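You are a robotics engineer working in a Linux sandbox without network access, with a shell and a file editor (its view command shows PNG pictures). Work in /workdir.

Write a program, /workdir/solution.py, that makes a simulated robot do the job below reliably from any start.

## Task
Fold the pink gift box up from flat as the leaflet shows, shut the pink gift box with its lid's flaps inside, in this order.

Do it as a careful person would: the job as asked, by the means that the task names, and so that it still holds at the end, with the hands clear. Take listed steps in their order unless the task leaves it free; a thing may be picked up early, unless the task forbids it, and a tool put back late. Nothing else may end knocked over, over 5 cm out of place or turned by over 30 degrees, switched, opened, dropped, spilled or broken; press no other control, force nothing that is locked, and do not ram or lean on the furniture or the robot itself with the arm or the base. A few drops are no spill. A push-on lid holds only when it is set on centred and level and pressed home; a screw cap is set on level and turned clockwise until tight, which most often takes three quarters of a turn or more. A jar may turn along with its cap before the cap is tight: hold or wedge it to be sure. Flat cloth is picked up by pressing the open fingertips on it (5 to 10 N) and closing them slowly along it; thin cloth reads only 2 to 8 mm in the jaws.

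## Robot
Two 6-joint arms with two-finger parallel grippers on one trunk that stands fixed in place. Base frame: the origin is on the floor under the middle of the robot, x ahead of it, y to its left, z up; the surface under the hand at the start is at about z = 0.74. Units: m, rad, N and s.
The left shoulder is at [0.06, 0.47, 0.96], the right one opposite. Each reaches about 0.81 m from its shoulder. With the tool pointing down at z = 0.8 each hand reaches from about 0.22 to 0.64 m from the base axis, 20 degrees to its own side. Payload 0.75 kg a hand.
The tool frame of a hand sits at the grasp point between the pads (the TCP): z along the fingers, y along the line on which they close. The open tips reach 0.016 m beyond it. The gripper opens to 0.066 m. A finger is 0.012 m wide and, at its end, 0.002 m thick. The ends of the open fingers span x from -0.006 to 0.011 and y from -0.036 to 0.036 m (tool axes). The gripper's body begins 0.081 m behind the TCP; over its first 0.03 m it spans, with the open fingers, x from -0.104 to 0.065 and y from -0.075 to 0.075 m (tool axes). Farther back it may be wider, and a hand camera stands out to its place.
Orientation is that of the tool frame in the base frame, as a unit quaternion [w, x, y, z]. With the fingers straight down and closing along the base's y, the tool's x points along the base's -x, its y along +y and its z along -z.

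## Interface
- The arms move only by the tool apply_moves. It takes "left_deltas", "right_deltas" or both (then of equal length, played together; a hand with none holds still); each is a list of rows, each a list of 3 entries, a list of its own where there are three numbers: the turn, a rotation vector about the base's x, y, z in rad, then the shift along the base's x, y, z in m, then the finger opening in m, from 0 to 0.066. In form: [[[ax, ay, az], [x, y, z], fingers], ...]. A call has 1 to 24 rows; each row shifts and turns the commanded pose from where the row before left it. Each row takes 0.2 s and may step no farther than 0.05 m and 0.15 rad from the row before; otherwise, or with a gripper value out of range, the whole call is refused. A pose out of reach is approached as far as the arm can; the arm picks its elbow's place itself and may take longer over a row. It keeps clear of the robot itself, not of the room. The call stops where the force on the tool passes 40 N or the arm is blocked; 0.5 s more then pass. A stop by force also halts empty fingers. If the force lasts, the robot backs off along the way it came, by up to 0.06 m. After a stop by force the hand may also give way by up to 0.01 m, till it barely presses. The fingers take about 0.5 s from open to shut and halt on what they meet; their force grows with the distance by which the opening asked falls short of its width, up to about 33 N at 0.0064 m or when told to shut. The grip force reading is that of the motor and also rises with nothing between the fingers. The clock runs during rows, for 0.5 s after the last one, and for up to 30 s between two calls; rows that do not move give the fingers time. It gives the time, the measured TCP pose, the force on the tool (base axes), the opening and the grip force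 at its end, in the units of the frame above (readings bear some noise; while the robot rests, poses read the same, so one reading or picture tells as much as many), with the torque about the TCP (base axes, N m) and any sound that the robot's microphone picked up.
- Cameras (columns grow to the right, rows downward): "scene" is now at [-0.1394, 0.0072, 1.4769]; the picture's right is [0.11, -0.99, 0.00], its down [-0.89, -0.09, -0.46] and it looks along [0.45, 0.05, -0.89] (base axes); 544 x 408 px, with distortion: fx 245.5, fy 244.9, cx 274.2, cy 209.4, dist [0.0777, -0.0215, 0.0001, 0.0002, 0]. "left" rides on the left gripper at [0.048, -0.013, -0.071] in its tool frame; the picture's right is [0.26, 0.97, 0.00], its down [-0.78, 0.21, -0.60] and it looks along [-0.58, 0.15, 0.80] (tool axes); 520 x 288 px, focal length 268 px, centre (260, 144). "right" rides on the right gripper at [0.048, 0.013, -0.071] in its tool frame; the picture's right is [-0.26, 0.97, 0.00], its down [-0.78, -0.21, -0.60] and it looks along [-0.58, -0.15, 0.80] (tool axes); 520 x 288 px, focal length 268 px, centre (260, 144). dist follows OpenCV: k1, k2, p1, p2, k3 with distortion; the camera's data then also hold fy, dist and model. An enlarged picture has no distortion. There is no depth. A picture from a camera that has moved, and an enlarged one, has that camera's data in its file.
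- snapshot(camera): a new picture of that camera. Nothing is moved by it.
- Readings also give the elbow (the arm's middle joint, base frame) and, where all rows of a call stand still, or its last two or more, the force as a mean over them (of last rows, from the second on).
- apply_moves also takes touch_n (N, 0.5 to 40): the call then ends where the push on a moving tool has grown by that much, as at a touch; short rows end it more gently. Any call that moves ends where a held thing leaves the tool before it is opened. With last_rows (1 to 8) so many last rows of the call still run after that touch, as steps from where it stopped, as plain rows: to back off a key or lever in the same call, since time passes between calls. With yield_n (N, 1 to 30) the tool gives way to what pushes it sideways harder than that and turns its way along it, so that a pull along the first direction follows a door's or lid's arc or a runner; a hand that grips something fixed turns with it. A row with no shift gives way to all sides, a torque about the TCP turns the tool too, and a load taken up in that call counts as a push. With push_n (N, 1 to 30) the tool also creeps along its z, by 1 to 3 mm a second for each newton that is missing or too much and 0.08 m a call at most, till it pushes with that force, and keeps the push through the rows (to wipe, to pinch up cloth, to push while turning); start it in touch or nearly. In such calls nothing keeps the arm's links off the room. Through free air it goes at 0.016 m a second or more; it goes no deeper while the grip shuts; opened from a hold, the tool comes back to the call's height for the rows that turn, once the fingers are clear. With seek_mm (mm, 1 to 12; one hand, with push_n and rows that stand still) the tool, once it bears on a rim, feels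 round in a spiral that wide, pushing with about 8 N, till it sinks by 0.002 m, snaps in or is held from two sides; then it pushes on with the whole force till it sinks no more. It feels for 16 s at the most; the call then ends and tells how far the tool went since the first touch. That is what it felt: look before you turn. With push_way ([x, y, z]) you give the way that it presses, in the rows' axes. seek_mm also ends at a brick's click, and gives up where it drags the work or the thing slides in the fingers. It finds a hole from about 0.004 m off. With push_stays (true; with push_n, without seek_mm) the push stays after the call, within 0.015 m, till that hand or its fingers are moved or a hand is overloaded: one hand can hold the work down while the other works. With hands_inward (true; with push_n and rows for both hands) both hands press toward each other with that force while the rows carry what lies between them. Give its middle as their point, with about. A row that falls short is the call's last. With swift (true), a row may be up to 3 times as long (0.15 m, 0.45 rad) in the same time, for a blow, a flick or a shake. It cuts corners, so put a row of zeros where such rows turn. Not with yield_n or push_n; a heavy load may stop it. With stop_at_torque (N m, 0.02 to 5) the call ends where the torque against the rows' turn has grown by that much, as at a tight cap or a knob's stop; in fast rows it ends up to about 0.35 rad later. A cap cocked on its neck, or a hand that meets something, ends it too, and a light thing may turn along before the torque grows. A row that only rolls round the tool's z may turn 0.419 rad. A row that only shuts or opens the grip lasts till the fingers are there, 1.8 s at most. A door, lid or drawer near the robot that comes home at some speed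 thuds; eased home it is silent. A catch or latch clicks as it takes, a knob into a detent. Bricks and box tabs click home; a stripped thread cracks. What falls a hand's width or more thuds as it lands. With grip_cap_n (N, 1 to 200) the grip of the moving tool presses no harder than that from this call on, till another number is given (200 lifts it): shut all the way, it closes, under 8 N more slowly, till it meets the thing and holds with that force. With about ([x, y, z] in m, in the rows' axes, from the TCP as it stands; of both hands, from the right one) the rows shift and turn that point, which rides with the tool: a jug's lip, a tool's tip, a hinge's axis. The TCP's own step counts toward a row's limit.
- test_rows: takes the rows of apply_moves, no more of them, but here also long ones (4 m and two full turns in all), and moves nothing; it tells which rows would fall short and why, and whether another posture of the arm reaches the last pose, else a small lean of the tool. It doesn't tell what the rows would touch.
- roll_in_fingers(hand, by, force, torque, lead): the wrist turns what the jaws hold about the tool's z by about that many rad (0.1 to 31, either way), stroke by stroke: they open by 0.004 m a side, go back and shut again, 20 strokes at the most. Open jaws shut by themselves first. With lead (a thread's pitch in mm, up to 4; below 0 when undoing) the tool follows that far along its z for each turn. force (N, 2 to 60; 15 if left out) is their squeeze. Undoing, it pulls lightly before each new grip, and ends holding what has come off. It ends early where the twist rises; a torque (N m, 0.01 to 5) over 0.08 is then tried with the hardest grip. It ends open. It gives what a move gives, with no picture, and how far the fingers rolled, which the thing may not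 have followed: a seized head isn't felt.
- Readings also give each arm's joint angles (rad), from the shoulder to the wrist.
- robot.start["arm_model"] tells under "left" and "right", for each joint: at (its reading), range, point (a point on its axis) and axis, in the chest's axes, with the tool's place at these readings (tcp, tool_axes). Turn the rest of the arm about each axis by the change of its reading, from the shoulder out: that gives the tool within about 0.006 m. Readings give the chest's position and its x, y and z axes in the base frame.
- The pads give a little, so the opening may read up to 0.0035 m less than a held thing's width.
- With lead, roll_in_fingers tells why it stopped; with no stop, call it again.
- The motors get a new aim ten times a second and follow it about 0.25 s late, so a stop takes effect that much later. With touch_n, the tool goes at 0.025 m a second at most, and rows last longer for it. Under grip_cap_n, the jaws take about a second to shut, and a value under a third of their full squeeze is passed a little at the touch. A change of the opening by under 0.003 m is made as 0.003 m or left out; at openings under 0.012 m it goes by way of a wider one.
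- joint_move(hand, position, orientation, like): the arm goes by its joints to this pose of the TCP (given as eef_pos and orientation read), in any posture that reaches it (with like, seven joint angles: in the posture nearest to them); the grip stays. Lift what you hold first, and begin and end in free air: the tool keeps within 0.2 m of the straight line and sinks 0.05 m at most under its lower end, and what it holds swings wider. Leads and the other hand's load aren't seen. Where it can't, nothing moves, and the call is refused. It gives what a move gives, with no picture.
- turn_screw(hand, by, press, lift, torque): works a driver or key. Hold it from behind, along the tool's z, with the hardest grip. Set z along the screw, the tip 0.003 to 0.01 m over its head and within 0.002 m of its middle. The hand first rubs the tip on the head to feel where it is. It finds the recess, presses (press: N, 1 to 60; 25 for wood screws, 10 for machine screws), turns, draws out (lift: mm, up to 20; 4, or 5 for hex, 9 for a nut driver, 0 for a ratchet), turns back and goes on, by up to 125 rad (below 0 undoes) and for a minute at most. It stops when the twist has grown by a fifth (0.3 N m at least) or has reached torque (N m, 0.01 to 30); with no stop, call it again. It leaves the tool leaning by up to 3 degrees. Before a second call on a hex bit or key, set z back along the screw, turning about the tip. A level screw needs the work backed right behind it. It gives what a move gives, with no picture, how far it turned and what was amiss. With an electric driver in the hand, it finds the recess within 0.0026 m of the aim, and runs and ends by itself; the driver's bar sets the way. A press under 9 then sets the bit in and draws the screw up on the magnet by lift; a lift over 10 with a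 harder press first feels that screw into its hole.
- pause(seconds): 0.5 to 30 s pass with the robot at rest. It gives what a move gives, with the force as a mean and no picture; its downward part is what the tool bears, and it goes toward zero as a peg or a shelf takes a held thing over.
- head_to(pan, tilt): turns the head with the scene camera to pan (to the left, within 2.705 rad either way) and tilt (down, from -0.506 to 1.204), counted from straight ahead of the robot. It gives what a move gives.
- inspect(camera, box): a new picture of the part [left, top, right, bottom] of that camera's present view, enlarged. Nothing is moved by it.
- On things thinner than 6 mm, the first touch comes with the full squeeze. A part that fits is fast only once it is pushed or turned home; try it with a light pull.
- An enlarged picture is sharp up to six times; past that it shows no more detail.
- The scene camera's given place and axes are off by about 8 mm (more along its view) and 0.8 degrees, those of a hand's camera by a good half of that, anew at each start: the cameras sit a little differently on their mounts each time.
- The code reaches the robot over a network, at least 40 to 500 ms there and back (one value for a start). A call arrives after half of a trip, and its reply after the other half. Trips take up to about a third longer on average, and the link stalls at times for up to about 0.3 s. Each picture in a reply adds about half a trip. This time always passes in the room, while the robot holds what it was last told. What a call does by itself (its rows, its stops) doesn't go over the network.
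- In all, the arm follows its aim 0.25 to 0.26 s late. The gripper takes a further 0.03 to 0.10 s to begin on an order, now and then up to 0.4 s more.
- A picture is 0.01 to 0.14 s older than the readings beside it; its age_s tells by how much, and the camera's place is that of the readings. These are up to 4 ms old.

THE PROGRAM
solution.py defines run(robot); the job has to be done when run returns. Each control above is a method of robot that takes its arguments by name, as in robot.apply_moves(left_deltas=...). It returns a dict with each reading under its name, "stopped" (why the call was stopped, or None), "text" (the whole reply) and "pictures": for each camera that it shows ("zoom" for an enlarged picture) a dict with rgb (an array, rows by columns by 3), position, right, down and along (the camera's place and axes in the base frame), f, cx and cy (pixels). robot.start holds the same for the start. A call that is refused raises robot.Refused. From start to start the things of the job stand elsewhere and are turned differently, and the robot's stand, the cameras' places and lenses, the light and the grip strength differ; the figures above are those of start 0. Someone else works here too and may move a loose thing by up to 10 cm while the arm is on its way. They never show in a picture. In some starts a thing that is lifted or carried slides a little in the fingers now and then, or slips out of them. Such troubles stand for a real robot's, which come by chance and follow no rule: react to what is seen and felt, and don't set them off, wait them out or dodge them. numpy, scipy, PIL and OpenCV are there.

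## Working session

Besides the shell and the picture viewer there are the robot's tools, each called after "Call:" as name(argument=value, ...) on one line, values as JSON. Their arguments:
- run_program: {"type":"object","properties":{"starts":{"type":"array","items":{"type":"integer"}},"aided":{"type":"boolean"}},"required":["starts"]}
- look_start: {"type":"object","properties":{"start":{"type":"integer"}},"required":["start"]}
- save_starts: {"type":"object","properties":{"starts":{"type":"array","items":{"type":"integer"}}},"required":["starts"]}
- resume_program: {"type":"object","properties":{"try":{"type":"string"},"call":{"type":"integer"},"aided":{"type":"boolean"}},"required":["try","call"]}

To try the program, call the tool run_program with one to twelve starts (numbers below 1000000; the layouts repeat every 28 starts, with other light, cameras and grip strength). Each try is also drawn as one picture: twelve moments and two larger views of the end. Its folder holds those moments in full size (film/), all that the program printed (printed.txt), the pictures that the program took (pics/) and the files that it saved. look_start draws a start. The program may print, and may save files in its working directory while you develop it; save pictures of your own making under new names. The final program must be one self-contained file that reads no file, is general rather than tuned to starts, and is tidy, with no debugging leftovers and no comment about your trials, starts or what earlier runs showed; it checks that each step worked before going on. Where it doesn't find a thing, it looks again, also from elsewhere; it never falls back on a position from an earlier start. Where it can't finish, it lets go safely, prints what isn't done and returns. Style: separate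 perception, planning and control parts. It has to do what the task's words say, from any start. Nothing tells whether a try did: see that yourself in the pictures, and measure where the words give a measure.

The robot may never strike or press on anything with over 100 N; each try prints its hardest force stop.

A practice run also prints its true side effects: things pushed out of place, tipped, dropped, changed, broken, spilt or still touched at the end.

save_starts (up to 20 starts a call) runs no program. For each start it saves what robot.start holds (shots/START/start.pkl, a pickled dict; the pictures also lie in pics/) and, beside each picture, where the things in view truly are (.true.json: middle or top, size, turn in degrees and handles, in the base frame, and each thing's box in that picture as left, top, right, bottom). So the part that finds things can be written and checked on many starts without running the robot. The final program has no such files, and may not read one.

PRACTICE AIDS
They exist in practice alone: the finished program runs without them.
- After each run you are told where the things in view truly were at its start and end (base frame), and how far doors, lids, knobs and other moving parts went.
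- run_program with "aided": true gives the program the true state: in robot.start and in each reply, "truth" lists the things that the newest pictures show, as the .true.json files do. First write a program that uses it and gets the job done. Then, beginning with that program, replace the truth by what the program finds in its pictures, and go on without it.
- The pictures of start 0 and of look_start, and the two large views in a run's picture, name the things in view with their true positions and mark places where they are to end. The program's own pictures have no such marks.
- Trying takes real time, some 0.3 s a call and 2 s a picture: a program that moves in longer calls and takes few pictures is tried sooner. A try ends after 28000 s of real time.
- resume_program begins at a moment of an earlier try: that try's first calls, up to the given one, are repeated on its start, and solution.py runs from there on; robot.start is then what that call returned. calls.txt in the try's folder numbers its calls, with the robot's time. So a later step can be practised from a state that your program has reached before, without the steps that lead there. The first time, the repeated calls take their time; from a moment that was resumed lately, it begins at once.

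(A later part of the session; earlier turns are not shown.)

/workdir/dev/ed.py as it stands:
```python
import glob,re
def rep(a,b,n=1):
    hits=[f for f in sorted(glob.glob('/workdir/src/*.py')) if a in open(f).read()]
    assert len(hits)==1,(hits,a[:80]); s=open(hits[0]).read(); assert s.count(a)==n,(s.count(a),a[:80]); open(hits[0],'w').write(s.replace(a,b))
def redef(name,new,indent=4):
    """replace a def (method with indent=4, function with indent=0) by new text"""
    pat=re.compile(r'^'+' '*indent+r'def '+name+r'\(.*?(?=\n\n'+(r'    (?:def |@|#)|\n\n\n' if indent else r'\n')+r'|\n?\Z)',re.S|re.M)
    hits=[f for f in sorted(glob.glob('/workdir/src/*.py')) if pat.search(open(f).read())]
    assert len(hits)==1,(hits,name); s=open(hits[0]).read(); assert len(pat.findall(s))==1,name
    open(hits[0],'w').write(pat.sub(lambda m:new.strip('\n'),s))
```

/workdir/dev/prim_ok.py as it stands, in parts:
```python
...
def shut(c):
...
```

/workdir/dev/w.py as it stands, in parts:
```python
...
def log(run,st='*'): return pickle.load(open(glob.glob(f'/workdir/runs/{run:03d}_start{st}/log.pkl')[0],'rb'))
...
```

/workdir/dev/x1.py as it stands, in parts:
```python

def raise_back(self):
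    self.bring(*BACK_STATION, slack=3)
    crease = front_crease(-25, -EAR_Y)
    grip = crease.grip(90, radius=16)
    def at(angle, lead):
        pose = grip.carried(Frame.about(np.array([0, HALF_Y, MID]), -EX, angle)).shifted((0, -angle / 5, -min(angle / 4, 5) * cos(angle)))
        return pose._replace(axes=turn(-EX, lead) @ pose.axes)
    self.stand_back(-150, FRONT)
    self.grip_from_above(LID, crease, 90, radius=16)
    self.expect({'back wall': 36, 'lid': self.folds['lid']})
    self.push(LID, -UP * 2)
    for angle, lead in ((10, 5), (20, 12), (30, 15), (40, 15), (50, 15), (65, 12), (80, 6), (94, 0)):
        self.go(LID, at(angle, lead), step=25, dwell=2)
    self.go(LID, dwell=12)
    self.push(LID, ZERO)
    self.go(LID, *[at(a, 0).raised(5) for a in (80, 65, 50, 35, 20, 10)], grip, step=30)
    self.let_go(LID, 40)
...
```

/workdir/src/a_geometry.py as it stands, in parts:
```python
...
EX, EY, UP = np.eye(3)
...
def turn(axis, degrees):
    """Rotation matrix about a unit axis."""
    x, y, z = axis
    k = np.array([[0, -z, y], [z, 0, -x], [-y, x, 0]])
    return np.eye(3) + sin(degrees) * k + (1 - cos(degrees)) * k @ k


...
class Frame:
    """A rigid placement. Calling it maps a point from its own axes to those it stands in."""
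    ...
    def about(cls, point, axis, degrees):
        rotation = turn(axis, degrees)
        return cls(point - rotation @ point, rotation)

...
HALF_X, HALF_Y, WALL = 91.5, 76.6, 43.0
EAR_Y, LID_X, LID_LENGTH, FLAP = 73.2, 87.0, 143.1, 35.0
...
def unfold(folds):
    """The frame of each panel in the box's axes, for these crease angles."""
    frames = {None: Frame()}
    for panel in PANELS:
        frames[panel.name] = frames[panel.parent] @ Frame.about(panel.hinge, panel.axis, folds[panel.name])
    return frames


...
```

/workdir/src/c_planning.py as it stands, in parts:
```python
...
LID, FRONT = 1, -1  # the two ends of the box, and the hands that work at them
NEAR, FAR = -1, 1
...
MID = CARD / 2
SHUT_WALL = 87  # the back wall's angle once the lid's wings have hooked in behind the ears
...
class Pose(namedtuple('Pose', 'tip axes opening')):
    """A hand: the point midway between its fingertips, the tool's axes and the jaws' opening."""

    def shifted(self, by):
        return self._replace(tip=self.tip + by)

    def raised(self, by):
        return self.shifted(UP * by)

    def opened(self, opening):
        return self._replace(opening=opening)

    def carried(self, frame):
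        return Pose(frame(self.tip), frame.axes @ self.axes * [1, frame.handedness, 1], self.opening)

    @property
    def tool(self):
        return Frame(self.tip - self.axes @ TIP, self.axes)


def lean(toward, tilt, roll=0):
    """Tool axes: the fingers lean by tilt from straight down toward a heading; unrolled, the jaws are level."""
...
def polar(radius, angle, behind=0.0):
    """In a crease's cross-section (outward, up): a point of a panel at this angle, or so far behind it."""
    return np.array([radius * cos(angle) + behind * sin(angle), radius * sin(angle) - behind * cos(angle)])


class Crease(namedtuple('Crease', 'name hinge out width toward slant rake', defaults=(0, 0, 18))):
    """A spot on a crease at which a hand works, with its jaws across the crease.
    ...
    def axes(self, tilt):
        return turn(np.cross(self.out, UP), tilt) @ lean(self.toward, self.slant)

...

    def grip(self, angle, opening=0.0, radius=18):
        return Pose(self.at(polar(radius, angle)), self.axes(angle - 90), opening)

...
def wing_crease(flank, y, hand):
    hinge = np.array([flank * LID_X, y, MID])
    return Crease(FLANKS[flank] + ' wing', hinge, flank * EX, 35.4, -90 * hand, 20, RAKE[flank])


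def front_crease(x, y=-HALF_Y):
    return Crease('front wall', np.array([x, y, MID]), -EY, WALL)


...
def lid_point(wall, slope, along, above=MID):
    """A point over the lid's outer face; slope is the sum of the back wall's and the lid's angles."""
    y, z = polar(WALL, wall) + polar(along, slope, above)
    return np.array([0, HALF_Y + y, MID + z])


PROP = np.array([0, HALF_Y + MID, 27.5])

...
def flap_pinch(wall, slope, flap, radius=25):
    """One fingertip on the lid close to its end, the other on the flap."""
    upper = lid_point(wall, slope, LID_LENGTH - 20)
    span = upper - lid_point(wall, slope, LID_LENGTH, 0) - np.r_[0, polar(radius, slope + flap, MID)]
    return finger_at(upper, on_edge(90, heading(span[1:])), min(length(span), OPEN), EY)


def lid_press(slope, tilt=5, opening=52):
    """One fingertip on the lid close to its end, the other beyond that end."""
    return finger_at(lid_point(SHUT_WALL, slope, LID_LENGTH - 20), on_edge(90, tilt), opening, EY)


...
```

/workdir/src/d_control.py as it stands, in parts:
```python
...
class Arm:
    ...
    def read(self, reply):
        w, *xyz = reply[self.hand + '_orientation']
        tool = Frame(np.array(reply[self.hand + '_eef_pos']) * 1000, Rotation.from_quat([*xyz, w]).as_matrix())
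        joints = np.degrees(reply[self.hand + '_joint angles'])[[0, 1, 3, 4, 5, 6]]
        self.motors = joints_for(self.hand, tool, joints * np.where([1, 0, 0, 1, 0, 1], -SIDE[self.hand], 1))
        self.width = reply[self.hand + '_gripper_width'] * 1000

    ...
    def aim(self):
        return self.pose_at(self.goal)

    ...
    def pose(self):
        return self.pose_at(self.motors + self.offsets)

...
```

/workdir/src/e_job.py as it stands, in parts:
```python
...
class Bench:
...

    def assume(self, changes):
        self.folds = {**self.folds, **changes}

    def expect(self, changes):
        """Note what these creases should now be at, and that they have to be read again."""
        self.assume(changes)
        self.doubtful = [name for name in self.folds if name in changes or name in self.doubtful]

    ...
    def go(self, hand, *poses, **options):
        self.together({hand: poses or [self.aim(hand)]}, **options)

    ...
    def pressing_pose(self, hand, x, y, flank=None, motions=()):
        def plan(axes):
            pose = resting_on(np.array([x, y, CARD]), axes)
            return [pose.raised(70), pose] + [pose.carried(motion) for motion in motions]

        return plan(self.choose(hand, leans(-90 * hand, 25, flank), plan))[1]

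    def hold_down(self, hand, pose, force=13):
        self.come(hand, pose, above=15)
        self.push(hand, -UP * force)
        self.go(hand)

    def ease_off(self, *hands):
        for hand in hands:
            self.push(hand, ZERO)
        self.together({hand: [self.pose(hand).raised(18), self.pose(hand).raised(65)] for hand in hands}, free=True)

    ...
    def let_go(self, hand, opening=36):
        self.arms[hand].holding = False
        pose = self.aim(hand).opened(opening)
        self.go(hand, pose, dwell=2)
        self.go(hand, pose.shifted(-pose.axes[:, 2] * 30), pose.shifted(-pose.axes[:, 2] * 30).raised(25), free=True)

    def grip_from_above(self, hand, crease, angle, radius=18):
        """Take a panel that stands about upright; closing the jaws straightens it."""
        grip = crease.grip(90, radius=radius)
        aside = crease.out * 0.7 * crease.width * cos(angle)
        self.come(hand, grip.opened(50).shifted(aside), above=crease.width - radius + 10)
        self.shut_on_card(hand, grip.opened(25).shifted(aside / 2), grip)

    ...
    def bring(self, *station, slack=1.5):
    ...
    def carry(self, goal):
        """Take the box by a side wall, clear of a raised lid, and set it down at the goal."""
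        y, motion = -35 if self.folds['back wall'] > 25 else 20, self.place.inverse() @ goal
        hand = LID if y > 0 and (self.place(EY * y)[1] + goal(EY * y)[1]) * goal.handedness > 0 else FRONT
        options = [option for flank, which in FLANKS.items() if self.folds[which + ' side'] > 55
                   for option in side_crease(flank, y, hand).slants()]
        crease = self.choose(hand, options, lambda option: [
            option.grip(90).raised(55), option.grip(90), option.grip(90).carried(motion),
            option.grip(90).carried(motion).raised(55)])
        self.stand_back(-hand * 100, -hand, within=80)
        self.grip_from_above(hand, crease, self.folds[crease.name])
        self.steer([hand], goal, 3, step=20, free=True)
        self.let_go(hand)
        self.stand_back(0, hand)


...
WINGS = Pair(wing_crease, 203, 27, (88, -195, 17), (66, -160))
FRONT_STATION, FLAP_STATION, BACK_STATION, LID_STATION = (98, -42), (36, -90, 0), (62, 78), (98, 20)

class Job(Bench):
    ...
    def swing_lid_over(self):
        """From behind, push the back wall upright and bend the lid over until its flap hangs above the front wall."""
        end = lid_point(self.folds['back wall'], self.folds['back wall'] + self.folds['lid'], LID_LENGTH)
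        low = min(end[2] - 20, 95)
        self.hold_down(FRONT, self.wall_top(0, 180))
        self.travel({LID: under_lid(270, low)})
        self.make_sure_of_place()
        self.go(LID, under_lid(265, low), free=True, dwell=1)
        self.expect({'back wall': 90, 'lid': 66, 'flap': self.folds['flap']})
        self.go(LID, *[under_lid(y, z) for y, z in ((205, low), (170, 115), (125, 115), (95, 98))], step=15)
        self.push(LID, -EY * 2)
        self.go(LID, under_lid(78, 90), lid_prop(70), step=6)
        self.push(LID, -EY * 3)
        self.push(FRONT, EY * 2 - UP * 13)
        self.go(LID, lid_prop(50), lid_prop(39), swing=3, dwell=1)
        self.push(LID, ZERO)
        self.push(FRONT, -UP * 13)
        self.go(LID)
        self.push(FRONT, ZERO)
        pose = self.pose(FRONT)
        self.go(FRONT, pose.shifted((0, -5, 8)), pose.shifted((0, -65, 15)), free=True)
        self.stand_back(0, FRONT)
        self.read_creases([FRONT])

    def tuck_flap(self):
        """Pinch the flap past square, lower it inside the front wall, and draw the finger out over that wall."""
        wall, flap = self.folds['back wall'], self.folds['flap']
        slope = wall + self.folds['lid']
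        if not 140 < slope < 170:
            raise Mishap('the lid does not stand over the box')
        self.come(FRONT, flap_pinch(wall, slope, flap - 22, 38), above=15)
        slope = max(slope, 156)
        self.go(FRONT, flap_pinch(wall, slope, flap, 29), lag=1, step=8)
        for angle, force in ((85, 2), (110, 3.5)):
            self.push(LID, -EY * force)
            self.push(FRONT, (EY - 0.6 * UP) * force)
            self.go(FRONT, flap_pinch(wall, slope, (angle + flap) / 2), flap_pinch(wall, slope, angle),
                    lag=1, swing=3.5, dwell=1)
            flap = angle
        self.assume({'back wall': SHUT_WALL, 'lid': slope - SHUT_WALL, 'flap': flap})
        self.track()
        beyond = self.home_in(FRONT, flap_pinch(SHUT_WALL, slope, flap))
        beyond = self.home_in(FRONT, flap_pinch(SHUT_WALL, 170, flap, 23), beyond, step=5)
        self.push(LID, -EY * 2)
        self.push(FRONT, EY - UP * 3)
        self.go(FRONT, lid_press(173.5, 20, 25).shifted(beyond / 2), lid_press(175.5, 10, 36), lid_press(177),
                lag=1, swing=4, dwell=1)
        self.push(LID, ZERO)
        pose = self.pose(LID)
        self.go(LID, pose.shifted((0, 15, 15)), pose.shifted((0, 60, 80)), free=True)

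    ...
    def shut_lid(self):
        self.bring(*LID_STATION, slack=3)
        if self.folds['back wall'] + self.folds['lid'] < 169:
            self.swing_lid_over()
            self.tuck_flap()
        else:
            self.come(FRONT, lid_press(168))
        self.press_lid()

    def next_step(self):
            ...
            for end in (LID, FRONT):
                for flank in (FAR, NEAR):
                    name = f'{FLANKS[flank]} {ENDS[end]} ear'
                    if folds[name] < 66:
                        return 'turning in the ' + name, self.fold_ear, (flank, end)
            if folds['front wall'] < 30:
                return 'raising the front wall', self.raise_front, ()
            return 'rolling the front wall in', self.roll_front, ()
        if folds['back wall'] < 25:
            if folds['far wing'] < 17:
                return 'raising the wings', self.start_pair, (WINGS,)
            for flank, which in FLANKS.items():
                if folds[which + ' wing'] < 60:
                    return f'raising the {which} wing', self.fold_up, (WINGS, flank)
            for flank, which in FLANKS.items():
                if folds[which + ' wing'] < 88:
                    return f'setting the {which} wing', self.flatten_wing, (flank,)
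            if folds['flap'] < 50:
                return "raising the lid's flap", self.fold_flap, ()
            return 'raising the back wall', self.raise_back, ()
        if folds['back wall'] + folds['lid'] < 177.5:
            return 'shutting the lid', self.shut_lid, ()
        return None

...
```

Call:
resume_program(try="072_start13", call=471, aided=true)

```text
start 13: the program ran to its end; ended at 877 s after 46 calls; force stops 1, the hardest at 40 N; side effects: none; picture: runs/076_start13/film.png
truly, at the start (base frame, m): pink gift box middle [0.454, -0.03, 0.741], turned 18.0 degrees; pink gift box left lid wing middle [0.296, 0.123, 0.741], turned to 0.0 degrees (shut 90.0, open 0.0); pink gift box left back ear middle [0.316, 0.028, 0.741], turned to 0.0 degrees (shut 90.0, open 0.0); pink gift box lid middle [0.395, 0.152, 0.741], turned to 0.0 degrees (shut 90.0, open 0.0); pink gift box back wall middle [0.423, 0.064, 0.741], turned to -0.0 degrees (shut 90.0, open 0.0); pink gift box lid flap middle [0.368, 0.237, 0.741], turned to 0.0 degrees (shut 90.0, open 0.0); pink gift box left side middle [0.346, -0.065, 0.741], turned to 0.0 degrees (shut 90.0, open 0.0); pink gift box right lid wing middle [0.492, 0.187, 0.741], turned to 0.0 degrees (shut 90.0, open 0.0); pink gift box right back ear middle [0.531, 0.098, 0.741], turned to 0.0 degrees (shut 90.0, open 0.0); pink gift box left front ear middle [0.377, -0.16, 0.741], turned to -0.0 degrees (shut 90.0, open 0.0); pink gift box right side middle [0.561, 0.005, 0.741], turned to 0.0 degrees (shut 90.0, open 0.0); pink gift box front wall middle [0.484, -0.123, 0.741], turned to -0.0 degrees (shut 90.0, open 0.0); pink gift box wall top middle [0.491, -0.147, 0.741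], turned to 0.0 degrees (shut 90.0, open 0.0); pink gift box inner wall middle [0.499, -0.17, 0.741], turned to 0.0 degrees (shut 90.0, open 0.0); pink gift box right front ear middle [0.592, -0.09, 0.741], turned to 0.0 degrees (shut 90.0, open 0.0); leaflet middle [0.745, 0.05, 0.873], turned -91.0 degrees
truly, at the end (base frame, m): pink gift box middle [0.384, 0.132, 0.741], turned -1.0 degrees; pink gift box lid flap middle [0.387, 0.38, 0.825], turned to 62.8 degrees (shut 90.0, open 0.0); pink gift box lid middle [0.386, 0.316, 0.776], turned to 22.0 degrees (shut 90.0, open 0.0); pink gift box left lid wing middle [0.301, 0.312, 0.792], turned to 98.9 degrees (shut 90.0, open 0.0); pink gift box right lid wing middle [0.47, 0.311, 0.792], turned to 99.5 degrees (shut 90.0, open 0.0); pink gift box back wall middle [0.385, 0.23, 0.743], turned to 4.1 degrees (shut 90.0, open 0.0); pink gift box left back ear middle [0.317, 0.209, 0.763], turned to 82.7 degrees (shut 90.0, open 0.0); pink gift box right back ear middle [0.453, 0.21, 0.763], turned to 77.2 degrees (shut 90.0, open 0.0); pink gift box wall top middle [0.383, 0.059, 0.785], turned to 79.9 degrees (shut 90.0, open 0.0); pink gift box front wall middle [0.383, 0.055, 0.763], turned to 89.4 degrees (shut 90.0, open 0.0); pink gift box inner wall middle [0.383, 0.063, 0.765], turned to 99.0 degrees (shut 90.0, open 0.0); pink gift box left front ear middle [0.319, 0.059, 0.763], turned to 89.5 degrees (shut 90.0, open 0.0); pink gift box right front ear middle [0.448, 0.058, 0.764], turned to 89.5 degrees (shut 90.0, open 0.0); pink gift box left side middle [0.292, 0.133, 0.763], turned to 89.1 degrees (shut 90.0, open 0.0); pink gift box right side middle [0.476, 0.131, 0.763], turned to 88.6 degrees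 (shut 90.0, open 0.0); blue vent cap middle [0.495, 0.56, 0.748], turned -90.0 degrees
truly, parts that move: pink gift box left lid wing turns from 90 (shut) to 0 (open) degrees: 0 at the start, 0 to 98.9 on the way, 98.9 at the end; pink gift box left back ear turns from 90 (shut) to 0 (open) degrees: 0 at the start, 0 to 83.3 on the way, 82.7 at the end; pink gift box lid turns from 90 (shut) to 0 (open) degrees: 0 at the start, 0 to 53 on the way, 22 at the end; pink gift box back wall turns from 90 (shut) to 0 (open) degrees: -0 at the start, -0.1 to 20 on the way, 4.1 at the end; pink gift box lid flap turns from 90 (shut) to 0 (open) degrees: 0 at the start, 0 to 63.2 on the way, 62.8 at the end; pink gift box left side turns from 90 (shut) to 0 (open) degrees: 0 at the start, 0 to 89.2 on the way, 89.1 at the end; pink gift box right lid wing turns from 90 (shut) to 0 (open) degrees: 0 at the start, 0 to 99.5 on the way, 99.5 at the end; pink gift box right back ear turns from 90 (shut) to 0 (open) degrees: 0 at the start, 0 to 77.2 on the way, 77.2 at the end
While raising the back wall: a move was stopped in row 4 (left hand): the force on the tool passed its limit at 40 N.
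```

```bash
cd /workdir; dev/o
```

```text
#### runs/076_start13
471 == raising the back wall t=0
478   . shut_o 347 -96 -3 NS=89 NBE=83 WT=85 IW=94 FW=89 NW=99 FBE=68 FS=91 FW=100 flap=63 L[-97 22 16]e[-6 2 -3]w2
492   . shut_o 378 75 -1 NS=89 NBE=83 WT=85 IW=95 FW=90 NW=99 FBE=68 FS=91 FW=100 flap=63 NFE=90 L[-29 -73 14]e[-4 -0 -4]w8
494   . raise_ 380 77 -0 NS=89 NBE=83 WT=85 BW=4 IW=95 FW=90 NW=99 FBE=68 FS=91 lid=4 FW=100 flap=63 NFE=90 L[-27 -70 36]e[-2 0 -4]w9
496   . raise_ 381 79 0 NS=89 NBE=83 WT=85 BW=10 IW=95 FW=91 NW=99 FBE=69 FS=89 lid=8 FW=100 flap=63 NFE=90 L[-26 -65 65]e[-1 -2 2]w13
498   . raise_ 383 83 1 NS=89 NBE=83 WT=85 BW=12 IW=95 FW=91 NW=99 FBE=70 FS=89 lid=14 FW=100 flap=63 NFE=90 L[-23 -56 89]e[ 2 -5 3]w16
500   . raise_ 383 91 1 NS=89 NBE=83 WT=85 BW=13 IW=95 FW=91 NW=99 FBE=71 FS=89 lid=22 FW=100 flap=63 NFE=90 L[-24 -43 113]e[ 1 -7 7]w18
502   . raise_ 383 100 1 NS=89 NBE=83 WT=85 BW=14 IW=95 FW=91 NW=99 FBE=72 FS=89 lid=29 FW=100 flap=63 NFE=90 L[-24 -27 134]e[ 1 -9 11]w19
504   . raise_ 384 123 0 NS=89 NBE=83 WT=85 BW=15 IW=95 FW=91 NW=99 FBE=73 FS=88 lid=36 FW=100 flap=63 NFE=90
506   . raise_ 383 139 -0 NS=89 NBE=83 WT=85 BW=16 IW=96 FW=91 NW=99 FBE=74 FS=88 lid=45 FW=100 flap=63 NFE=90
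507 !! stopped in row 4 (left hand): the force on the tool passed its limit at 40 N 
507 MISHAP a move was stopped in row 4 (left hand): the force on the tool passed its limit at 40 N raise_back:1820/go:1141/together:1792
508   . 383 156 0 NS=89 NBE=83 WT=81 BW=18 IW=100 FW=91 NW=99 FBE=75 FS=88 lid=53 FW=100 flap=63 NFE=90
517  seen 384 132 -0.6   NS=89 NBE=83 WT=80(saw 89) BW=4 IW=99(saw 90) FW=89 NW=99 FBE=77(saw 68) FS=89 lid=22 FW=100 flap=63 NFE=90 FFE=90
517 end t=873
```

```bash
cd /workdir; cat dev/dry.py; python3 - <<'E'
exec(open('/workdir/dev/ed.py').read())
redef('raise_back','''
    def raise_back(self):
        """With the tray held down, swing the lid up by the root of a wing: so it is the back wall's crease that gives."""
        self.bring(*LID_STATION, slack=3)
        wall, crease = self.folds['back wall'], wing_crease(NEAR, 172, LID)._replace(slant=40)
        crease = crease._replace(hinge=unfold(self.folds)['lid'](crease.hinge))
        self.hold_down(FRONT, self.pressing_pose(FRONT, 20, 5, flank=FAR))
        self.grip_from_above(LID, crease, self.folds[crease.name])
        self.expect({'back wall': 36, 'lid': self.folds['lid']})
        self.go(LID, *[lid_swing(crease, angle - wall) for angle in np.linspace(wall, 82, 8)[1:]], step=15, dwell=10)
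        self.go(LID, *[lid_swing(crease, angle - wall) for angle in (70, 55, 40)], step=15)
        self.let_go(LID, 30)
        self.ease_off(FRONT)
''')
rep('''PROP = np.array(''','''def lid_swing(crease, angle):
    """The grip on a wing, swung about the back wall's crease; the wing partly pivots between the fingertips."""
    grip = crease.grip(90)
    return Pose(Frame.about(np.array([0, HALF_Y, MID]), EX, angle)(grip.tip), turn(EX, 0.65 * angle) @ grip.axes, 0.0)


PROP = np.array(''')
rep("FRONT_STATION, FLAP_STATION, BACK_STATION, LID_STATION = (98, -42), (36, -90, 0), (62, 78), (98, 20)","FRONT_STATION, FLAP_STATION, LID_STATION = (98, -42), (36, -90, 0), (98, 20)")
rep('''    def assume(self, changes):''','''    @property
    def slope(self):
        """The lid's angle to the table: 0 lying open, 180 shut."""
        return self.folds['back wall'] + self.folds['lid']

    def assume(self, changes):''')
rep("-35 if self.folds['back wall'] > 25 else 20","-35 if self.slope > 25 else 20")
rep("        if folds['back wall'] < 25:\n","        if self.slope < 27:\n")
rep("        if folds['back wall'] + folds['lid'] < 177.5:","        if self.slope < 177.5:")
rep("        if self.folds['back wall'] + self.folds['lid'] < 169:","        if self.slope < 169:")
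rep("""        wall, flap = self.folds['back wall'], self.folds['flap']
        slope = wall + self.folds['lid']
""","""        wall, slope, flap = self.folds['back wall'], self.slope, self.folds['flap']
""")
rep("end = lid_point(self.folds['back wall'], self.folds['back wall'] + self.folds['lid'], LID_LENGTH)\n        low = min(end[2] - 20, 95)","low = min(lid_point(self.folds['back wall'], self.slope, LID_LENGTH)[2] - 20, 95)")
redef('home_in','''
    def home_in(self, hand, pose, lower=0.0, **options):
        """Go to a pose and, while the loaded hand comes to rest above or below it, aim lower or higher.

        Gives by how much lower it has aimed.
        """
        for _ in range(4):
            self.go(hand, pose.raised(-lower), dwell=2, **options)
            miss = self.pose(hand).tip[2] - pose.tip[2]
            if abs(miss) < 1.5:
                break
            lower = np.clip(lower + 0.8 * miss, -12, 12)
        return pose.tip[2] - self.aim(hand).tip[2]
''')
rep("beyond = self.home_in(FRONT, flap_pinch(SHUT_WALL, slope, flap))","lower = self.home_in(FRONT, flap_pinch(SHUT_WALL, slope, flap))")
rep("beyond = self.home_in(FRONT, flap_pinch(SHUT_WALL, 170, flap, 23), beyond, step=5)","lower = self.home_in(FRONT, flap_pinch(SHUT_WALL, 170, flap, 23), lower, step=5)")
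rep("lid_press(173.5, 20, 25).shifted(beyond / 2)","lid_press(173.5, 20, 25).raised(-lower / 2)")
rep("def grip_from_above(self, hand, crease, angle, radius=18):","def grip_from_above(self, hand, crease, angle):")
rep("grip = crease.grip(90, radius=radius)\n        aside","grip = crease.grip(90)\n        aside")
rep("above=crease.width - radius + 10)","above=crease.width - 8)")
rep("    def grip(self, angle, opening=0.0, radius=18):\n        return Pose(self.at(polar(radius, angle)), self.axes(angle - 90), opening)","    def grip(self, angle):\n        return Pose(self.at(polar(18, angle)), self.axes(angle - 90), 0.0)")
rep("def front_crease(x, y=-HALF_Y):\n    return Crease('front wall', np.array([x, y, MID]), -EY, WALL)","def front_crease(x):\n    return Crease('front wall', np.array([x, -HALF_Y, MID]), -EY, WALL)")
E
grep -n "\.grip(" src/*.py | grep -v "grip([a-z0-9_]*)" ; python3 dev/dry.py | tail -25
```

```text
"""kinematic dry run of src with ideal outcomes: python3 dev/dry.py [x y yaw handedness]"""
exec(open('/workdir/dev/w.py').read())
from scipy.spatial import cKDTree
def cloud(lo,hi,d=12):
    g=np.stack(np.meshgrid(*[np.linspace(a,b,max(2,int((b-a)/d)+1)) for a,b in zip(lo,hi)]),-1).reshape(-1,3); return g[((g==lo)|(g==hi)).any(1)]
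PARTS=dict(rail=cloud((-22,-75,-111),(22,75,-81)),d405=cloud((-104,-22,-125),(-22,22,-81)),cam=cloud((22,-28,-110),(65,28,-66)),wrist=cloud((-32,-32,-235),(32,32,-111)))
BODY=np.vstack(list(PARTS.values())); PN=[k for k,v in PARTS.items() for _ in v]+['finger']*200
def fingers(w): return np.array([[3.5+sx*(4.9+k*14),s*(w/2+t*(2+k*26)),16-97*k] for s in(-1,1) for k in np.linspace(0,1,12) for sx in(-1,1) for t in(0,1)])
class Fake:
    Refused=ValueError
    def __init__(s):
        s.start=start(0)[0]; s.q={h:rjoints(s.start,h) for h in HANDS}; s.w=dict.fromkeys(HANDS,66.); s.t=s.n=0; s.worst={}; s.job=None
    def note(s,k,v,x=''): s.worst[k]=min(s.worst.get(k,(1e9,)),(round(float(v)),s.where+x))
    def apply_moves(s,**k):
        f=sys._getframe(1); names=[]
        while f: names.append((f.f_code.co_name,f.f_lineno,f.f_code.co_filename)); f=f.f_back
        s.where='/'.join([f'{a}:{b}' for a,b,c in names if 'e_job' in c and a not in('go','together','work')][:3]).replace('grip_from_above','gfa'); s.n+=1; N=len(next(iter(k.values()))); assert N<=24; s.t+=0.7+0.2*N
        for i in range(N):
            for h in HANDS:
                if h+'_deltas' in k:
                    t,d,w=k[h+'_deltas'][i]; assert length(t)<=0.15 and length(d)<=0.05 and 0<=w<=0.066
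                    T=tool_frame(h,s.q[h]); q=joints_for(h,Frame(T.origin+np.array(d)*1000,from_vector(np.degrees(t))@T.axes),s.q[h]); s.note('jump',-np.abs(q-s.q[h]).max()); s.q[h]=q; s.w[h]=w*1000
                    s.note('q1',69-q[1]); s.note('q2',q[2]); s.note('q4',q[4])
            T={h:tool_frame(h,s.q[h]) for h in HANDS}; P={h:T[h](np.vstack([BODY,fingers(s.w[h])])) for h in HANDS}
            if length(T[LEFT].origin-T[RIGHT].origin)<330: d,j=cKDTree(P[LEFT]).query(P[RIGHT]); m=d.argmin(); s.note('hands',d[m],f'[{PN[j[m]]},{PN[m]},{i+1}/{N}]')
            for h in HANDS:
                B=T[h](BODY); m=B[:,0]>305
                if m.any(): s.note('table',B[m,2].min()-740)
                if h+'_deltas' in k: Q=s.job.place(Shape(s.job.folds).points); d=cKDTree(Q).query(P[h] if 'travel' in s.where and s.job.arms[LID].aim.tip[2]>0 else B)[0]; s.note('box',d.min() if 'travel' in s.where or not s.job.motion.arms[h].holding else 99,f'[{h[0]}{PN[d.argmin()]}]')
                s.note('plate',np.where(P[h][:,2]<845,P[h][:,0]-177,99).min()); s.note('leaflet',(600+(s.job.edge or 319)-319+0.5*(P[h][:,2]-740)-P[h][:,0]).min())
        r=dict(text='click click' if 'press_tabs' in s.where and 'hold_down' not in s.where and 'travel' not in s.where else '',stopped=None)
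        for h in HANDS:
            T=tool_frame(h,s.q[h]); q=Rotation.from_matrix(T.axes).as_quat(); j=np.zeros(7); j[[0,1,3,4,5,6]]=np.radians(s.q[h])*([-1,1,1,-1,1,-1] if h==LEFT else 1)
            r.update({h+'_eef_pos':T.origin/1000,h+'_orientation':[q[3],*q[:3]],h+'_joint angles':j,h+'_gripper_width':max(s.w[h],2)/1000})
        return r
PLAY*=0; STIFFNESS=STIFFNESS*1e6
A=[float(x) for x in sys.argv[1:]] or [480,-45,10,1]
LIM=dict(jump=-16,q1=2,q2=27,q4=17,hands=22,table=14,box=16,plate=8,leaflet=5)
class Dry(Job):
    def track(s): pass
    def read_creases(s,h): pass
    def calibrate(s):
        s.place=Frame.level((A[0],A[1],740),A[2])@Frame(ZERO,np.diag([1,A[3],1])); s.edge=(A+[319])[4]
        s.motion.swing({arm: Pose(np.array([370, SIDE[hand] * 330, TABLE_Z + 200]), DOWN, OPEN) for hand, arm in s.motion.arms.items()})
        for hand, arm in s.motion.arms.items():
            aside = arm.aim
            for pose in calibration_poses(hand): s.motion.swing({arm: pose})
            s.motion.swing({arm: aside}); s.arms[SIDE[hand]*s.place.handedness]=arm
    def next_step(s):
        w={k:v for k,v in R.worst.items() if v[0]<LIM[k]}
        if w: print(getattr(s,'name',''),'|',*[f'{k}={v[0]}@{v[1]}' for k,v in w.items()])
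        R.worst={}; st=super().next_step(); s.name=st and st[0]; return st
    def retreat(s):
        import traceback; print([f'{f.name}:{f.lineno}' for f in traceback.extract_tb(sys.exc_info()[2]) if 'e_job' in f.filename],{h:q.round() for h,q in R.q.items()}); sys.exit()
R=Fake(); J=Dry(R); R.job=J; J.work(); print('calls',R.n,'t %.0f'%R.t)
rolling the front wall in | box=2@travel:165/come:169/bend_front_over:441[lfinger]
raising the wings | q4=15@come:172/take:326/start_pair:365
raising the back wall | box=2@let_go:206/raise_back:555/attempt:664[lcam]
calls 382 t 787
```

```bash
cd /workdir; python3 - <<'E'
exec(open('/workdir/dev/ed.py').read())
redef('raise_back','''
    def raise_back(self):
        """With the tray held down, swing the lid up by the root of a wing: so it is the back wall that gives."""
        self.bring(*BACK_STATION, slack=3)
        wall, crease = self.folds['back wall'], wing_crease(NEAR, 172, LID)._replace(slant=28 - self.slope)
        crease = crease._replace(hinge=unfold(self.folds)['lid'](crease.hinge))

        def swung(*angles):
            return [crease.grip(90).carried(Frame.about(EY * HALF_Y + UP * MID, EX, angle - wall)) for angle in angles]

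        self.hold_down(FRONT, self.pressing_pose(FRONT, 25, 0, flank=FAR), 15)
        self.grip_from_above(LID, crease, self.folds[crease.name])
        self.expect({'back wall': 33, 'lid': self.folds['lid']})
        self.go(LID, *swung(*np.linspace(wall, 72, 7)[1:]), step=15, dwell=15)
        self.go(LID, *swung(60, 48, 36), step=15)
        self.let_go(LID, 30)
        self.ease_off(FRONT)
''')
s=open('/workdir/src/c_planning.py').read()
a=s.index('def lid_swing'); b=s.index('PROP = np.array(')
open('/workdir/src/c_planning.py','w').write(s[:a]+s[b:])
rep("FRONT_STATION, FLAP_STATION, LID_STATION = (98, -42), (36, -90, 0), (98, 20)","FRONT_STATION, FLAP_STATION, BACK_STATION, LID_STATION = (98, -42), (36, -90, 0), (70, 70), (98, 20)")
rep("        if self.slope < 27:\n","        if self.slope < 23:\n")
rep("-35 if self.slope > 25 else 20","-35 if self.slope > 15 else 20")
E
python3 dev/dry.py | tail -25; sed -i 's/^LIM=dict(jump=-16,q1=2,q2=27,q4=17,hands=22,table=14,box=16,plate=8,leaflet=5)/LIM=dict(jump=-16,q1=2,q2=27,q4=17,hands=22,table=14,box=16,plate=8,leaflet=5)\nimport os\nALL=os.environ.get("ALL","@@")/; s/if v\[0\]<LIM\[k\]}/if v[0]<LIM[k] or ALL in getattr(s,"name","")}/' dev/dry.py; ALL=back\ wall python3 dev/dry.py | tail -3
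```

```text
rolling the front wall in | box=2@travel:165/come:169/bend_front_over:441[lfinger]
raising the wings | q4=15@come:172/take:326/start_pair:365
raising the back wall | hands=19@raise_back:557/attempt:668[rail,rail,1/9]
calls 392 t 806
raising the wings | q4=15@come:172/take:326/start_pair:365
raising the back wall | jump=-9@come:171/gfa:213/raise_back:555 q1=7@come:172/hold_down:182/raise_back:554 q2=37@travel:164/stand_back:195/survey:93 q4=25@raise_back:557/attempt:668 table=59@come:171/gfa:213/raise_back:555 plate=11@come:172/gfa:213/carry:289 leaflet=119@come:171/gfa:213/raise_back:555 box=22@come:172/hold_down:182/raise_back:554[rcam] hands=19@raise_back:557/attempt:668[rail,rail,1/9]
calls 392 t 806
```

```bash
cd /workdir; sed -i 's/self.pressing_pose(FRONT, 25, 0, flank=FAR), 15)/self.pressing_pose(FRONT, 35, -5, flank=FAR), 15)/' src/e_job.py; ALL=back\ wall python3 dev/dry.py | tail -2; dev/mk watch=back,shutting until=3 from=72:13:471,72:15:453,72:14:485,72:10:529
```

```text
raising the back wall | jump=-9@come:171/gfa:213/raise_back:555 q1=6@come:172/hold_down:182/raise_back:554 q2=35@travel:164/stand_back:195/survey:93 q4=25@raise_back:557/attempt:668 table=59@come:171/gfa:213/raise_back:555 plate=11@come:172/gfa:213/carry:289 leaflet=109@come:171/gfa:213/raise_back:555 box=20@come:172/hold_down:182/raise_back:554[rcam] hands=29@raise_back:557/attempt:668[rail,rail,1/9]
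calls 392 t 806
```

Call:
resume_program(try="072_start13", call=471, aided=true)

```text
start 13: the program ran to its end; ended at 1079 s after 133 calls; force stops 0; side effects: none; picture: runs/077_start13/film.png
truly, at the start (base frame, m): pink gift box middle [0.454, -0.03, 0.741], turned 18.0 degrees; pink gift box left lid wing middle [0.296, 0.123, 0.741], turned to 0.0 degrees (shut 90.0, open 0.0); pink gift box left back ear middle [0.316, 0.028, 0.741], turned to 0.0 degrees (shut 90.0, open 0.0); pink gift box lid middle [0.395, 0.152, 0.741], turned to 0.0 degrees (shut 90.0, open 0.0); pink gift box back wall middle [0.423, 0.064, 0.741], turned to -0.0 degrees (shut 90.0, open 0.0); pink gift box lid flap middle [0.368, 0.237, 0.741], turned to 0.0 degrees (shut 90.0, open 0.0); pink gift box left side middle [0.346, -0.065, 0.741], turned to 0.0 degrees (shut 90.0, open 0.0); pink gift box right lid wing middle [0.492, 0.187, 0.741], turned to 0.0 degrees (shut 90.0, open 0.0); pink gift box right back ear middle [0.531, 0.098, 0.741], turned to 0.0 degrees (shut 90.0, open 0.0); pink gift box left front ear middle [0.377, -0.16, 0.741], turned to -0.0 degrees (shut 90.0, open 0.0); pink gift box right side middle [0.561, 0.005, 0.741], turned to 0.0 degrees (shut 90.0, open 0.0); pink gift box front wall middle [0.484, -0.123, 0.741], turned to -0.0 degrees (shut 90.0, open 0.0); pink gift box wall top middle [0.491, -0.147, 0.741], turned to 0.0 degrees (shut 90.0, open 0.0); pink gift box inner wall middle [0.499, -0.17, 0.741], turned to 0.0 degrees (shut 90.0, open 0.0); pink gift box right front ear middle [0.592, -0.09, 0.741], turned to 0.0 degrees (shut 90.0, open 0.0); leaflet middle [0.745, 0.05, 0.873], turned -91.0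 degrees
truly, at the end (base frame, m): pink gift box middle [0.4, -0.026, 0.741], turned 0.0 degrees; pink gift box lid flap middle [0.4, 0.1, 0.901], turned to 62.8 degrees (shut 90.0, open 0.0); pink gift box lid middle [0.4, 0.103, 0.821], turned to 69.7 degrees (shut 90.0, open 0.0); pink gift box wall top middle [0.4, -0.1, 0.784], turned to 93.8 degrees (shut 90.0, open 0.0); pink gift box front wall middle [0.4, -0.103, 0.763], turned to 89.3 degrees (shut 90.0, open 0.0); pink gift box left lid wing middle [0.315, 0.088, 0.826], turned to 98.9 degrees (shut 90.0, open 0.0); pink gift box inner wall middle [0.4, -0.096, 0.763], turned to 85.3 degrees (shut 90.0, open 0.0); pink gift box right lid wing middle [0.484, 0.088, 0.826], turned to 99.5 degrees (shut 90.0, open 0.0); pink gift box back wall middle [0.4, 0.072, 0.746], turned to 11.5 degrees (shut 90.0, open 0.0); pink gift box left side middle [0.308, -0.026, 0.763], turned to 89.6 degrees (shut 90.0, open 0.0); pink gift box left back ear middle [0.332, 0.045, 0.763], turned to 95.5 degrees (shut 90.0, open 0.0); pink gift box right back ear middle [0.467, 0.045, 0.763], turned to 95.1 degrees (shut 90.0, open 0.0); pink gift box right side middle [0.491, -0.026, 0.763], turned to 89.6 degrees (shut 90.0, open 0.0); blue vent cap middle [0.495, 0.56, 0.748], turned -90.0 degrees; leaflet middle [0.745, 0.05, 0.873], turned -91.0 degrees; refill bottle middle [0.585, 0.56, 0.767], turned -90.0 degrees
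truly, parts that move: pink gift box left lid wing turns from 90 (shut) to 0 (open) degrees: 0 at the start, 0 to 109.6 on the way, 98.9 at the end; pink gift box left back ear turns from 90 (shut) to 0 (open) degrees: 0 at the start, 0 to 161.3 on the way, 95.5 at the end; pink gift box lid turns from 90 (shut) to 0 (open) degrees: 0 at the start, -3.2 to 119.1 on the way, 69.7 at the end; pink gift box back wall turns from 90 (shut) to 0 (open) degrees: -0 at the start, -0.4 to 30.9 on the way, 11.5 at the end; pink gift box lid flap turns from 90 (shut) to 0 (open) degrees: 0 at the start, 0 to 63.2 on the way, 62.8 at the end; pink gift box left side turns from 90 (shut) to 0 (open) degrees: 0 at the start, 0 to 89.8 on the way, 89.6 at the end; pink gift box right lid wing turns from 90 (shut) to 0 (open) degrees: 0 at the start, 0 to 111.6 on the way, 99.5 at the end; pink gift box right back ear turns from 90 (shut) to 0 (open) degrees: 0 at the start, 0 to 160.5 on the way, 95.1 at the end
While shutting the lid: the lid does not stand over the box.
While shutting the lid: the lid does not stand over the box.
```

```bash
cd /workdir; dev/o
```

```text
#### runs/077_start13
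471 == raising the back wall t=0
478   . shut_o 349 -96 -2 NS=89 NBE=83 WT=85 IW=94 FW=89 NW=99 FBE=68 FS=91 FW=100 flap=63 L[-96 22 16]e[-4 2 -3]w2
480  track 386 69 0.6 tilt 1 ERR 3 -1 0.1
495   . shut_o 386 69 1 NS=89 NBE=83 WT=85 BW=3 IW=94 FW=89 NW=90 FBE=68 FS=91 lid=-3 FW=100 flap=63 L[-89 179 16]e[-2 7 -4]w2 F[31 -3 5]e[-4 2 2]w0
498   . raise_ 386 63 4 NS=89 NBE=83 WT=85 BW=15 IW=94 FW=89 NW=86 FBE=72 FS=88 lid=78 FW=100 flap=63 L[-91 89 77]e[ -4  0 -20]w2 F[31 -7 6]e[-3 -1 3]w0
500   . raise_ 387 65 3 NS=89 NBE=83 WT=85 BW=11 IW=94 FW=89 NW=88 FBE=73 FS=89 lid=45 FW=100 flap=63 L[-92 134 67]e[ -5 -10 -5]w2 F[32 -6 4]e[-2 -0 1]w0
510  seen 386 64 2.2   NS=89 NBE=83 WT=85(saw 89) IW=94(saw 90) FW=89 NW=88 FBE=73 FS=89 lid=36 FW=100 flap=63 NFE=90 FFE=90
510 == shutting the lid t=874
516   . shut_o 384 64 2 F[-95 -35 19]e[-3 0 -0]w2
534   . swing_ 418 19 0 WT=91 BW=12 IW=88 FBE=85 lid=93 L[ 5 108 62]e[ 5 1 -5]w66 F[ -2 -57 47]e[-1 -0 4]w0
536   . swing_ 420 16 -1 NBE=119 WT=91 BW=19 IW=88 FBE=101 lid=91 L[ 37 100 55]e[37 33 -4]w66 F[ -0 -59 47]e[ 0 -2 4]w0
538   . swing_ 420 16 -1 NBE=157 WT=92 BW=31 IW=87 NW=110 FBE=155 lid=109 FW=112 L[39 76 55]e[39 23 6]w66 F[ -0 -58 47]e[ 1 -1 4]w0
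540   . swing_ 416 7 1 NBE=159 WT=94 BW=23 IW=86 NW=109 FBE=158 lid=118 FW=111 L[26 65 54]e[26 12 5]w66 F[ -1 -59 43]e[-1 -2 0]w0
548  seen 402 -11 1.6  ERR 2 22 -0.2 NBE=158(saw 83) WT=94(saw 89) BW=19(saw 98) IW=85(saw 90) NW=109(saw 88) FBE=156(saw 71) lid=119(saw 90) FW=111(saw 100) flap=63(saw 11)
548 MISHAP the lid does not stand over the box shut_lid:1634/tuck_flap:1599
549   . 402 -11 2 L[25 58 53]e[ 9 -2 5]w66
557  seen 402 -38 0.6   NBE=93 WT=94(saw 89) BW=11 IW=86(saw 90) NW=99 FBE=92 lid=70 FW=100
557 == shutting the lid t=973
564   . shut_o 406 -36 0 F[-89 -36 21]e[ 2 -1 2]w2
571  track 419 20 -0.6  ERR 1 3 -0.0
574  track 419 20 -0.6  ERR 1 3 -0.0
580  track 419 20 -0.6  ERR 1 3 -0.0
583   . swing_ 419 20 -1 lid=88 L[ 1 109 66]e[ 1 3 -1]w66 F[ -1 -56 45]e[-1 -1 2]w0
585   . swing_ 420 17 -1 NBE=108 BW=18 FBE=107 lid=92 L[25 97 57]e[25 31 -1]w66 F[ -0 -58 45]e[-0 -3 2]w0
587   . swing_ 420 17 -1 NBE=161 BW=27 NW=107 FBE=160 lid=113 FW=108 L[23 70 56]e[23 17 8]w66 F[ -1 -58 45]e[-1 -3 2]w0
589   . swing_ 420 17 -1 NBE=161 BW=24 NW=107 FBE=160 lid=116 FW=108 L[21 70 55]e[21 17 7]w66 F[ -1 -58 45]e[-1 -3 2]w0
597  seen 407 0 0.0   NBE=160(saw 93) WT=94(saw 89) BW=18(saw 90) IW=85(saw 90) NW=107(saw 98) FBE=159(saw 92) lid=118(saw 89) FW=107(saw 102)
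597 MISHAP the lid does not stand over the box shut_lid:1634/tuck_flap:1599
598   . 407 0 0 L[19 80 55]e[7 5 7]w66
604  seen 400 -26 0.0   NBE=96 WT=94(saw 89) BW=12 IW=85(saw 90) NW=99 FBE=95 lid=70 FW=100 flap=63(saw 16)
604 end t=1079
```

```bash
cd /workdir; cat > dev/q1.py <<'E'
exec(open('/workdir/dev/w.py').read())
for st in (9,10,12,13,14,15,16):
    L=log(72,st); last=None; out=[]; task=None; cur=None
    for e in L:
        if e['task']!=task and cur is not None:
            f=cur; v=tuple(round(f.get(n,0)) for n in('near back ear','far back ear','near front ear','far front ear','back wall','lid'))
            if v!=last and any(w in (task or '') for w in('ear','back wall','rolling','flap')): out.append(f'{task[-14:]}:{v}')
            last=v
        task=e['task']
        if e.get('true'): cur=e['true'][1]
    print(st,*out,sep='\n   ')
E
python3 dev/q1.py
```

```text
9
   e far back ear:(-1, 82, -1, 0, 0, 0)
    near back ear:(84, 82, -1, 0, 0, 0)
    far front ear:(84, 82, -1, 82, 0, 0)
   near front ear:(84, 82, 84, 82, -1, 1)
    front wall in:(84, 81, 90, 90, 0, 0)
    the back wall:(85, 83, 90, 90, 34, 1)
10
    the near side:(-1, 1, -1, 0, 0, 0)
   e far back ear:(0, 82, 0, 0, 0, 0)
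    near back ear:(85, 82, 0, 0, 0, 0)
    far front ear:(85, 82, 0, 82, 0, 0)
   near front ear:(85, 82, 84, 82, -1, 1)
    front wall in:(84, 82, 90, 90, 0, 0)
    the back wall:(84, 84, 90, 90, 34, 0)
12
   e far back ear:(-1, 82, -1, 0, 0, 0)
    near back ear:(84, 82, -1, 0, 0, 0)
    far front ear:(83, 82, -1, 81, 0, 0)
   near front ear:(83, 82, 85, 81, -1, 1)
    front wall in:(83, 82, 90, 90, 0, 0)
    the back wall:(84, 84, 90, 90, 36, 0)
13
   e far back ear:(-1, 80, -1, 0, 0, 0)
    near back ear:(84, 80, -1, 0, 0, 0)
    far front ear:(84, 80, -1, 82, -1, 1)
   near front ear:(84, 80, 84, 82, -1, 1)
    front wall in:(84, 68, 90, 90, 0, 0)
   the lid's flap:(83, 68, 90, 90, 0, 0)
14
   e far back ear:(-1, 81, -1, 0, 0, 0)
    near back ear:(84, 81, -1, 0, 0, 0)
    far front ear:(84, 81, -1, 81, -1, 0)
   near front ear:(84, 81, 84, 81, -1, 1)
    front wall in:(84, 81, 90, 90, 0, 0)
    the back wall:(84, 83, 90, 90, 34, 4)
15
   e far back ear:(-1, 81, -1, 0, 0, 0)
    near back ear:(85, 81, -1, 0, 0, 0)
    far front ear:(85, 81, -1, 82, -1, 0)
   near front ear:(85, 81, 85, 82, -1, 1)
    front wall in:(84, 68, 90, 90, 0, 0)
    the back wall:(85, 84, 90, 90, 39, 34)
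16
   e far back ear:(-1, 80, -1, 0, 0, 0)
    near back ear:(83, 80, -1, 0, 0, 0)
    far front ear:(83, 80, -1, 82, -1, 1)
   near front ear:(83, 80, 83, 82, -1, 1)
    front wall in:(83, 80, 90, 90, 0, 0)
    the back wall:(83, 83, 90, 90, 33, 5)
```

```bash
cd /workdir; dev/o 72 13 | sed -n '/rolling/,/== raising the wings/p' | cut -c1-170; cat > dev/q2.py <<'E'
exec(open('/workdir/dev/w.py').read())
for st in (13,15,9,16):
    L=log(72,st); last=None; print('start',st)
    for i,e in enumerate(L):
        if e.get('true') and 'roll' in e['task']:
            v=e['true'][1]['far back ear']; print(e['n'],round(v),end=' | ')
    print()
E
python3 dev/q2.py; for d in $(ls dev/bak | tail -12); do echo $d $(grep -c "angle / 5" dev/bak/$d/e_job.py); done
```

```text
272 == rolling the front wall in t=457
312  track 434 -42 2.5 tilt 2 ERR 4 1 -0.8
316 !! heard: click, click
324  seen 433 -41 2.5   NFE=90 IW=94 WT=85(saw 90) FW=89 NS=89 FBE=68 FFE=90 FS=92
324 == raising the wings t=555
start 13
274 80 | 279 80 | 289 80 | 294 69 | 312 68 | 322 68 | 323 68 | 324 68 | 
start 15
261 81 | 266 81 | 276 81 | 281 70 | 295 68 | 304 68 | 305 68 | 306 68 | 
start 9
257 81 | 262 81 | 272 81 | 277 81 | 290 81 | 299 81 | 300 81 | 301 81 | 
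start 16
259 80 | 264 80 | 274 80 | 279 80 | 292 80 | 301 80 | 302 80 | 303 80 | 
27_214507 0
27_215731 0
27_221212 0
27_223146 0
27_225951 0
27_232252 0
27_232644 0
27_234858 0
27_235256 0
28_003537 1
28_005918 1
28_010502 0
```

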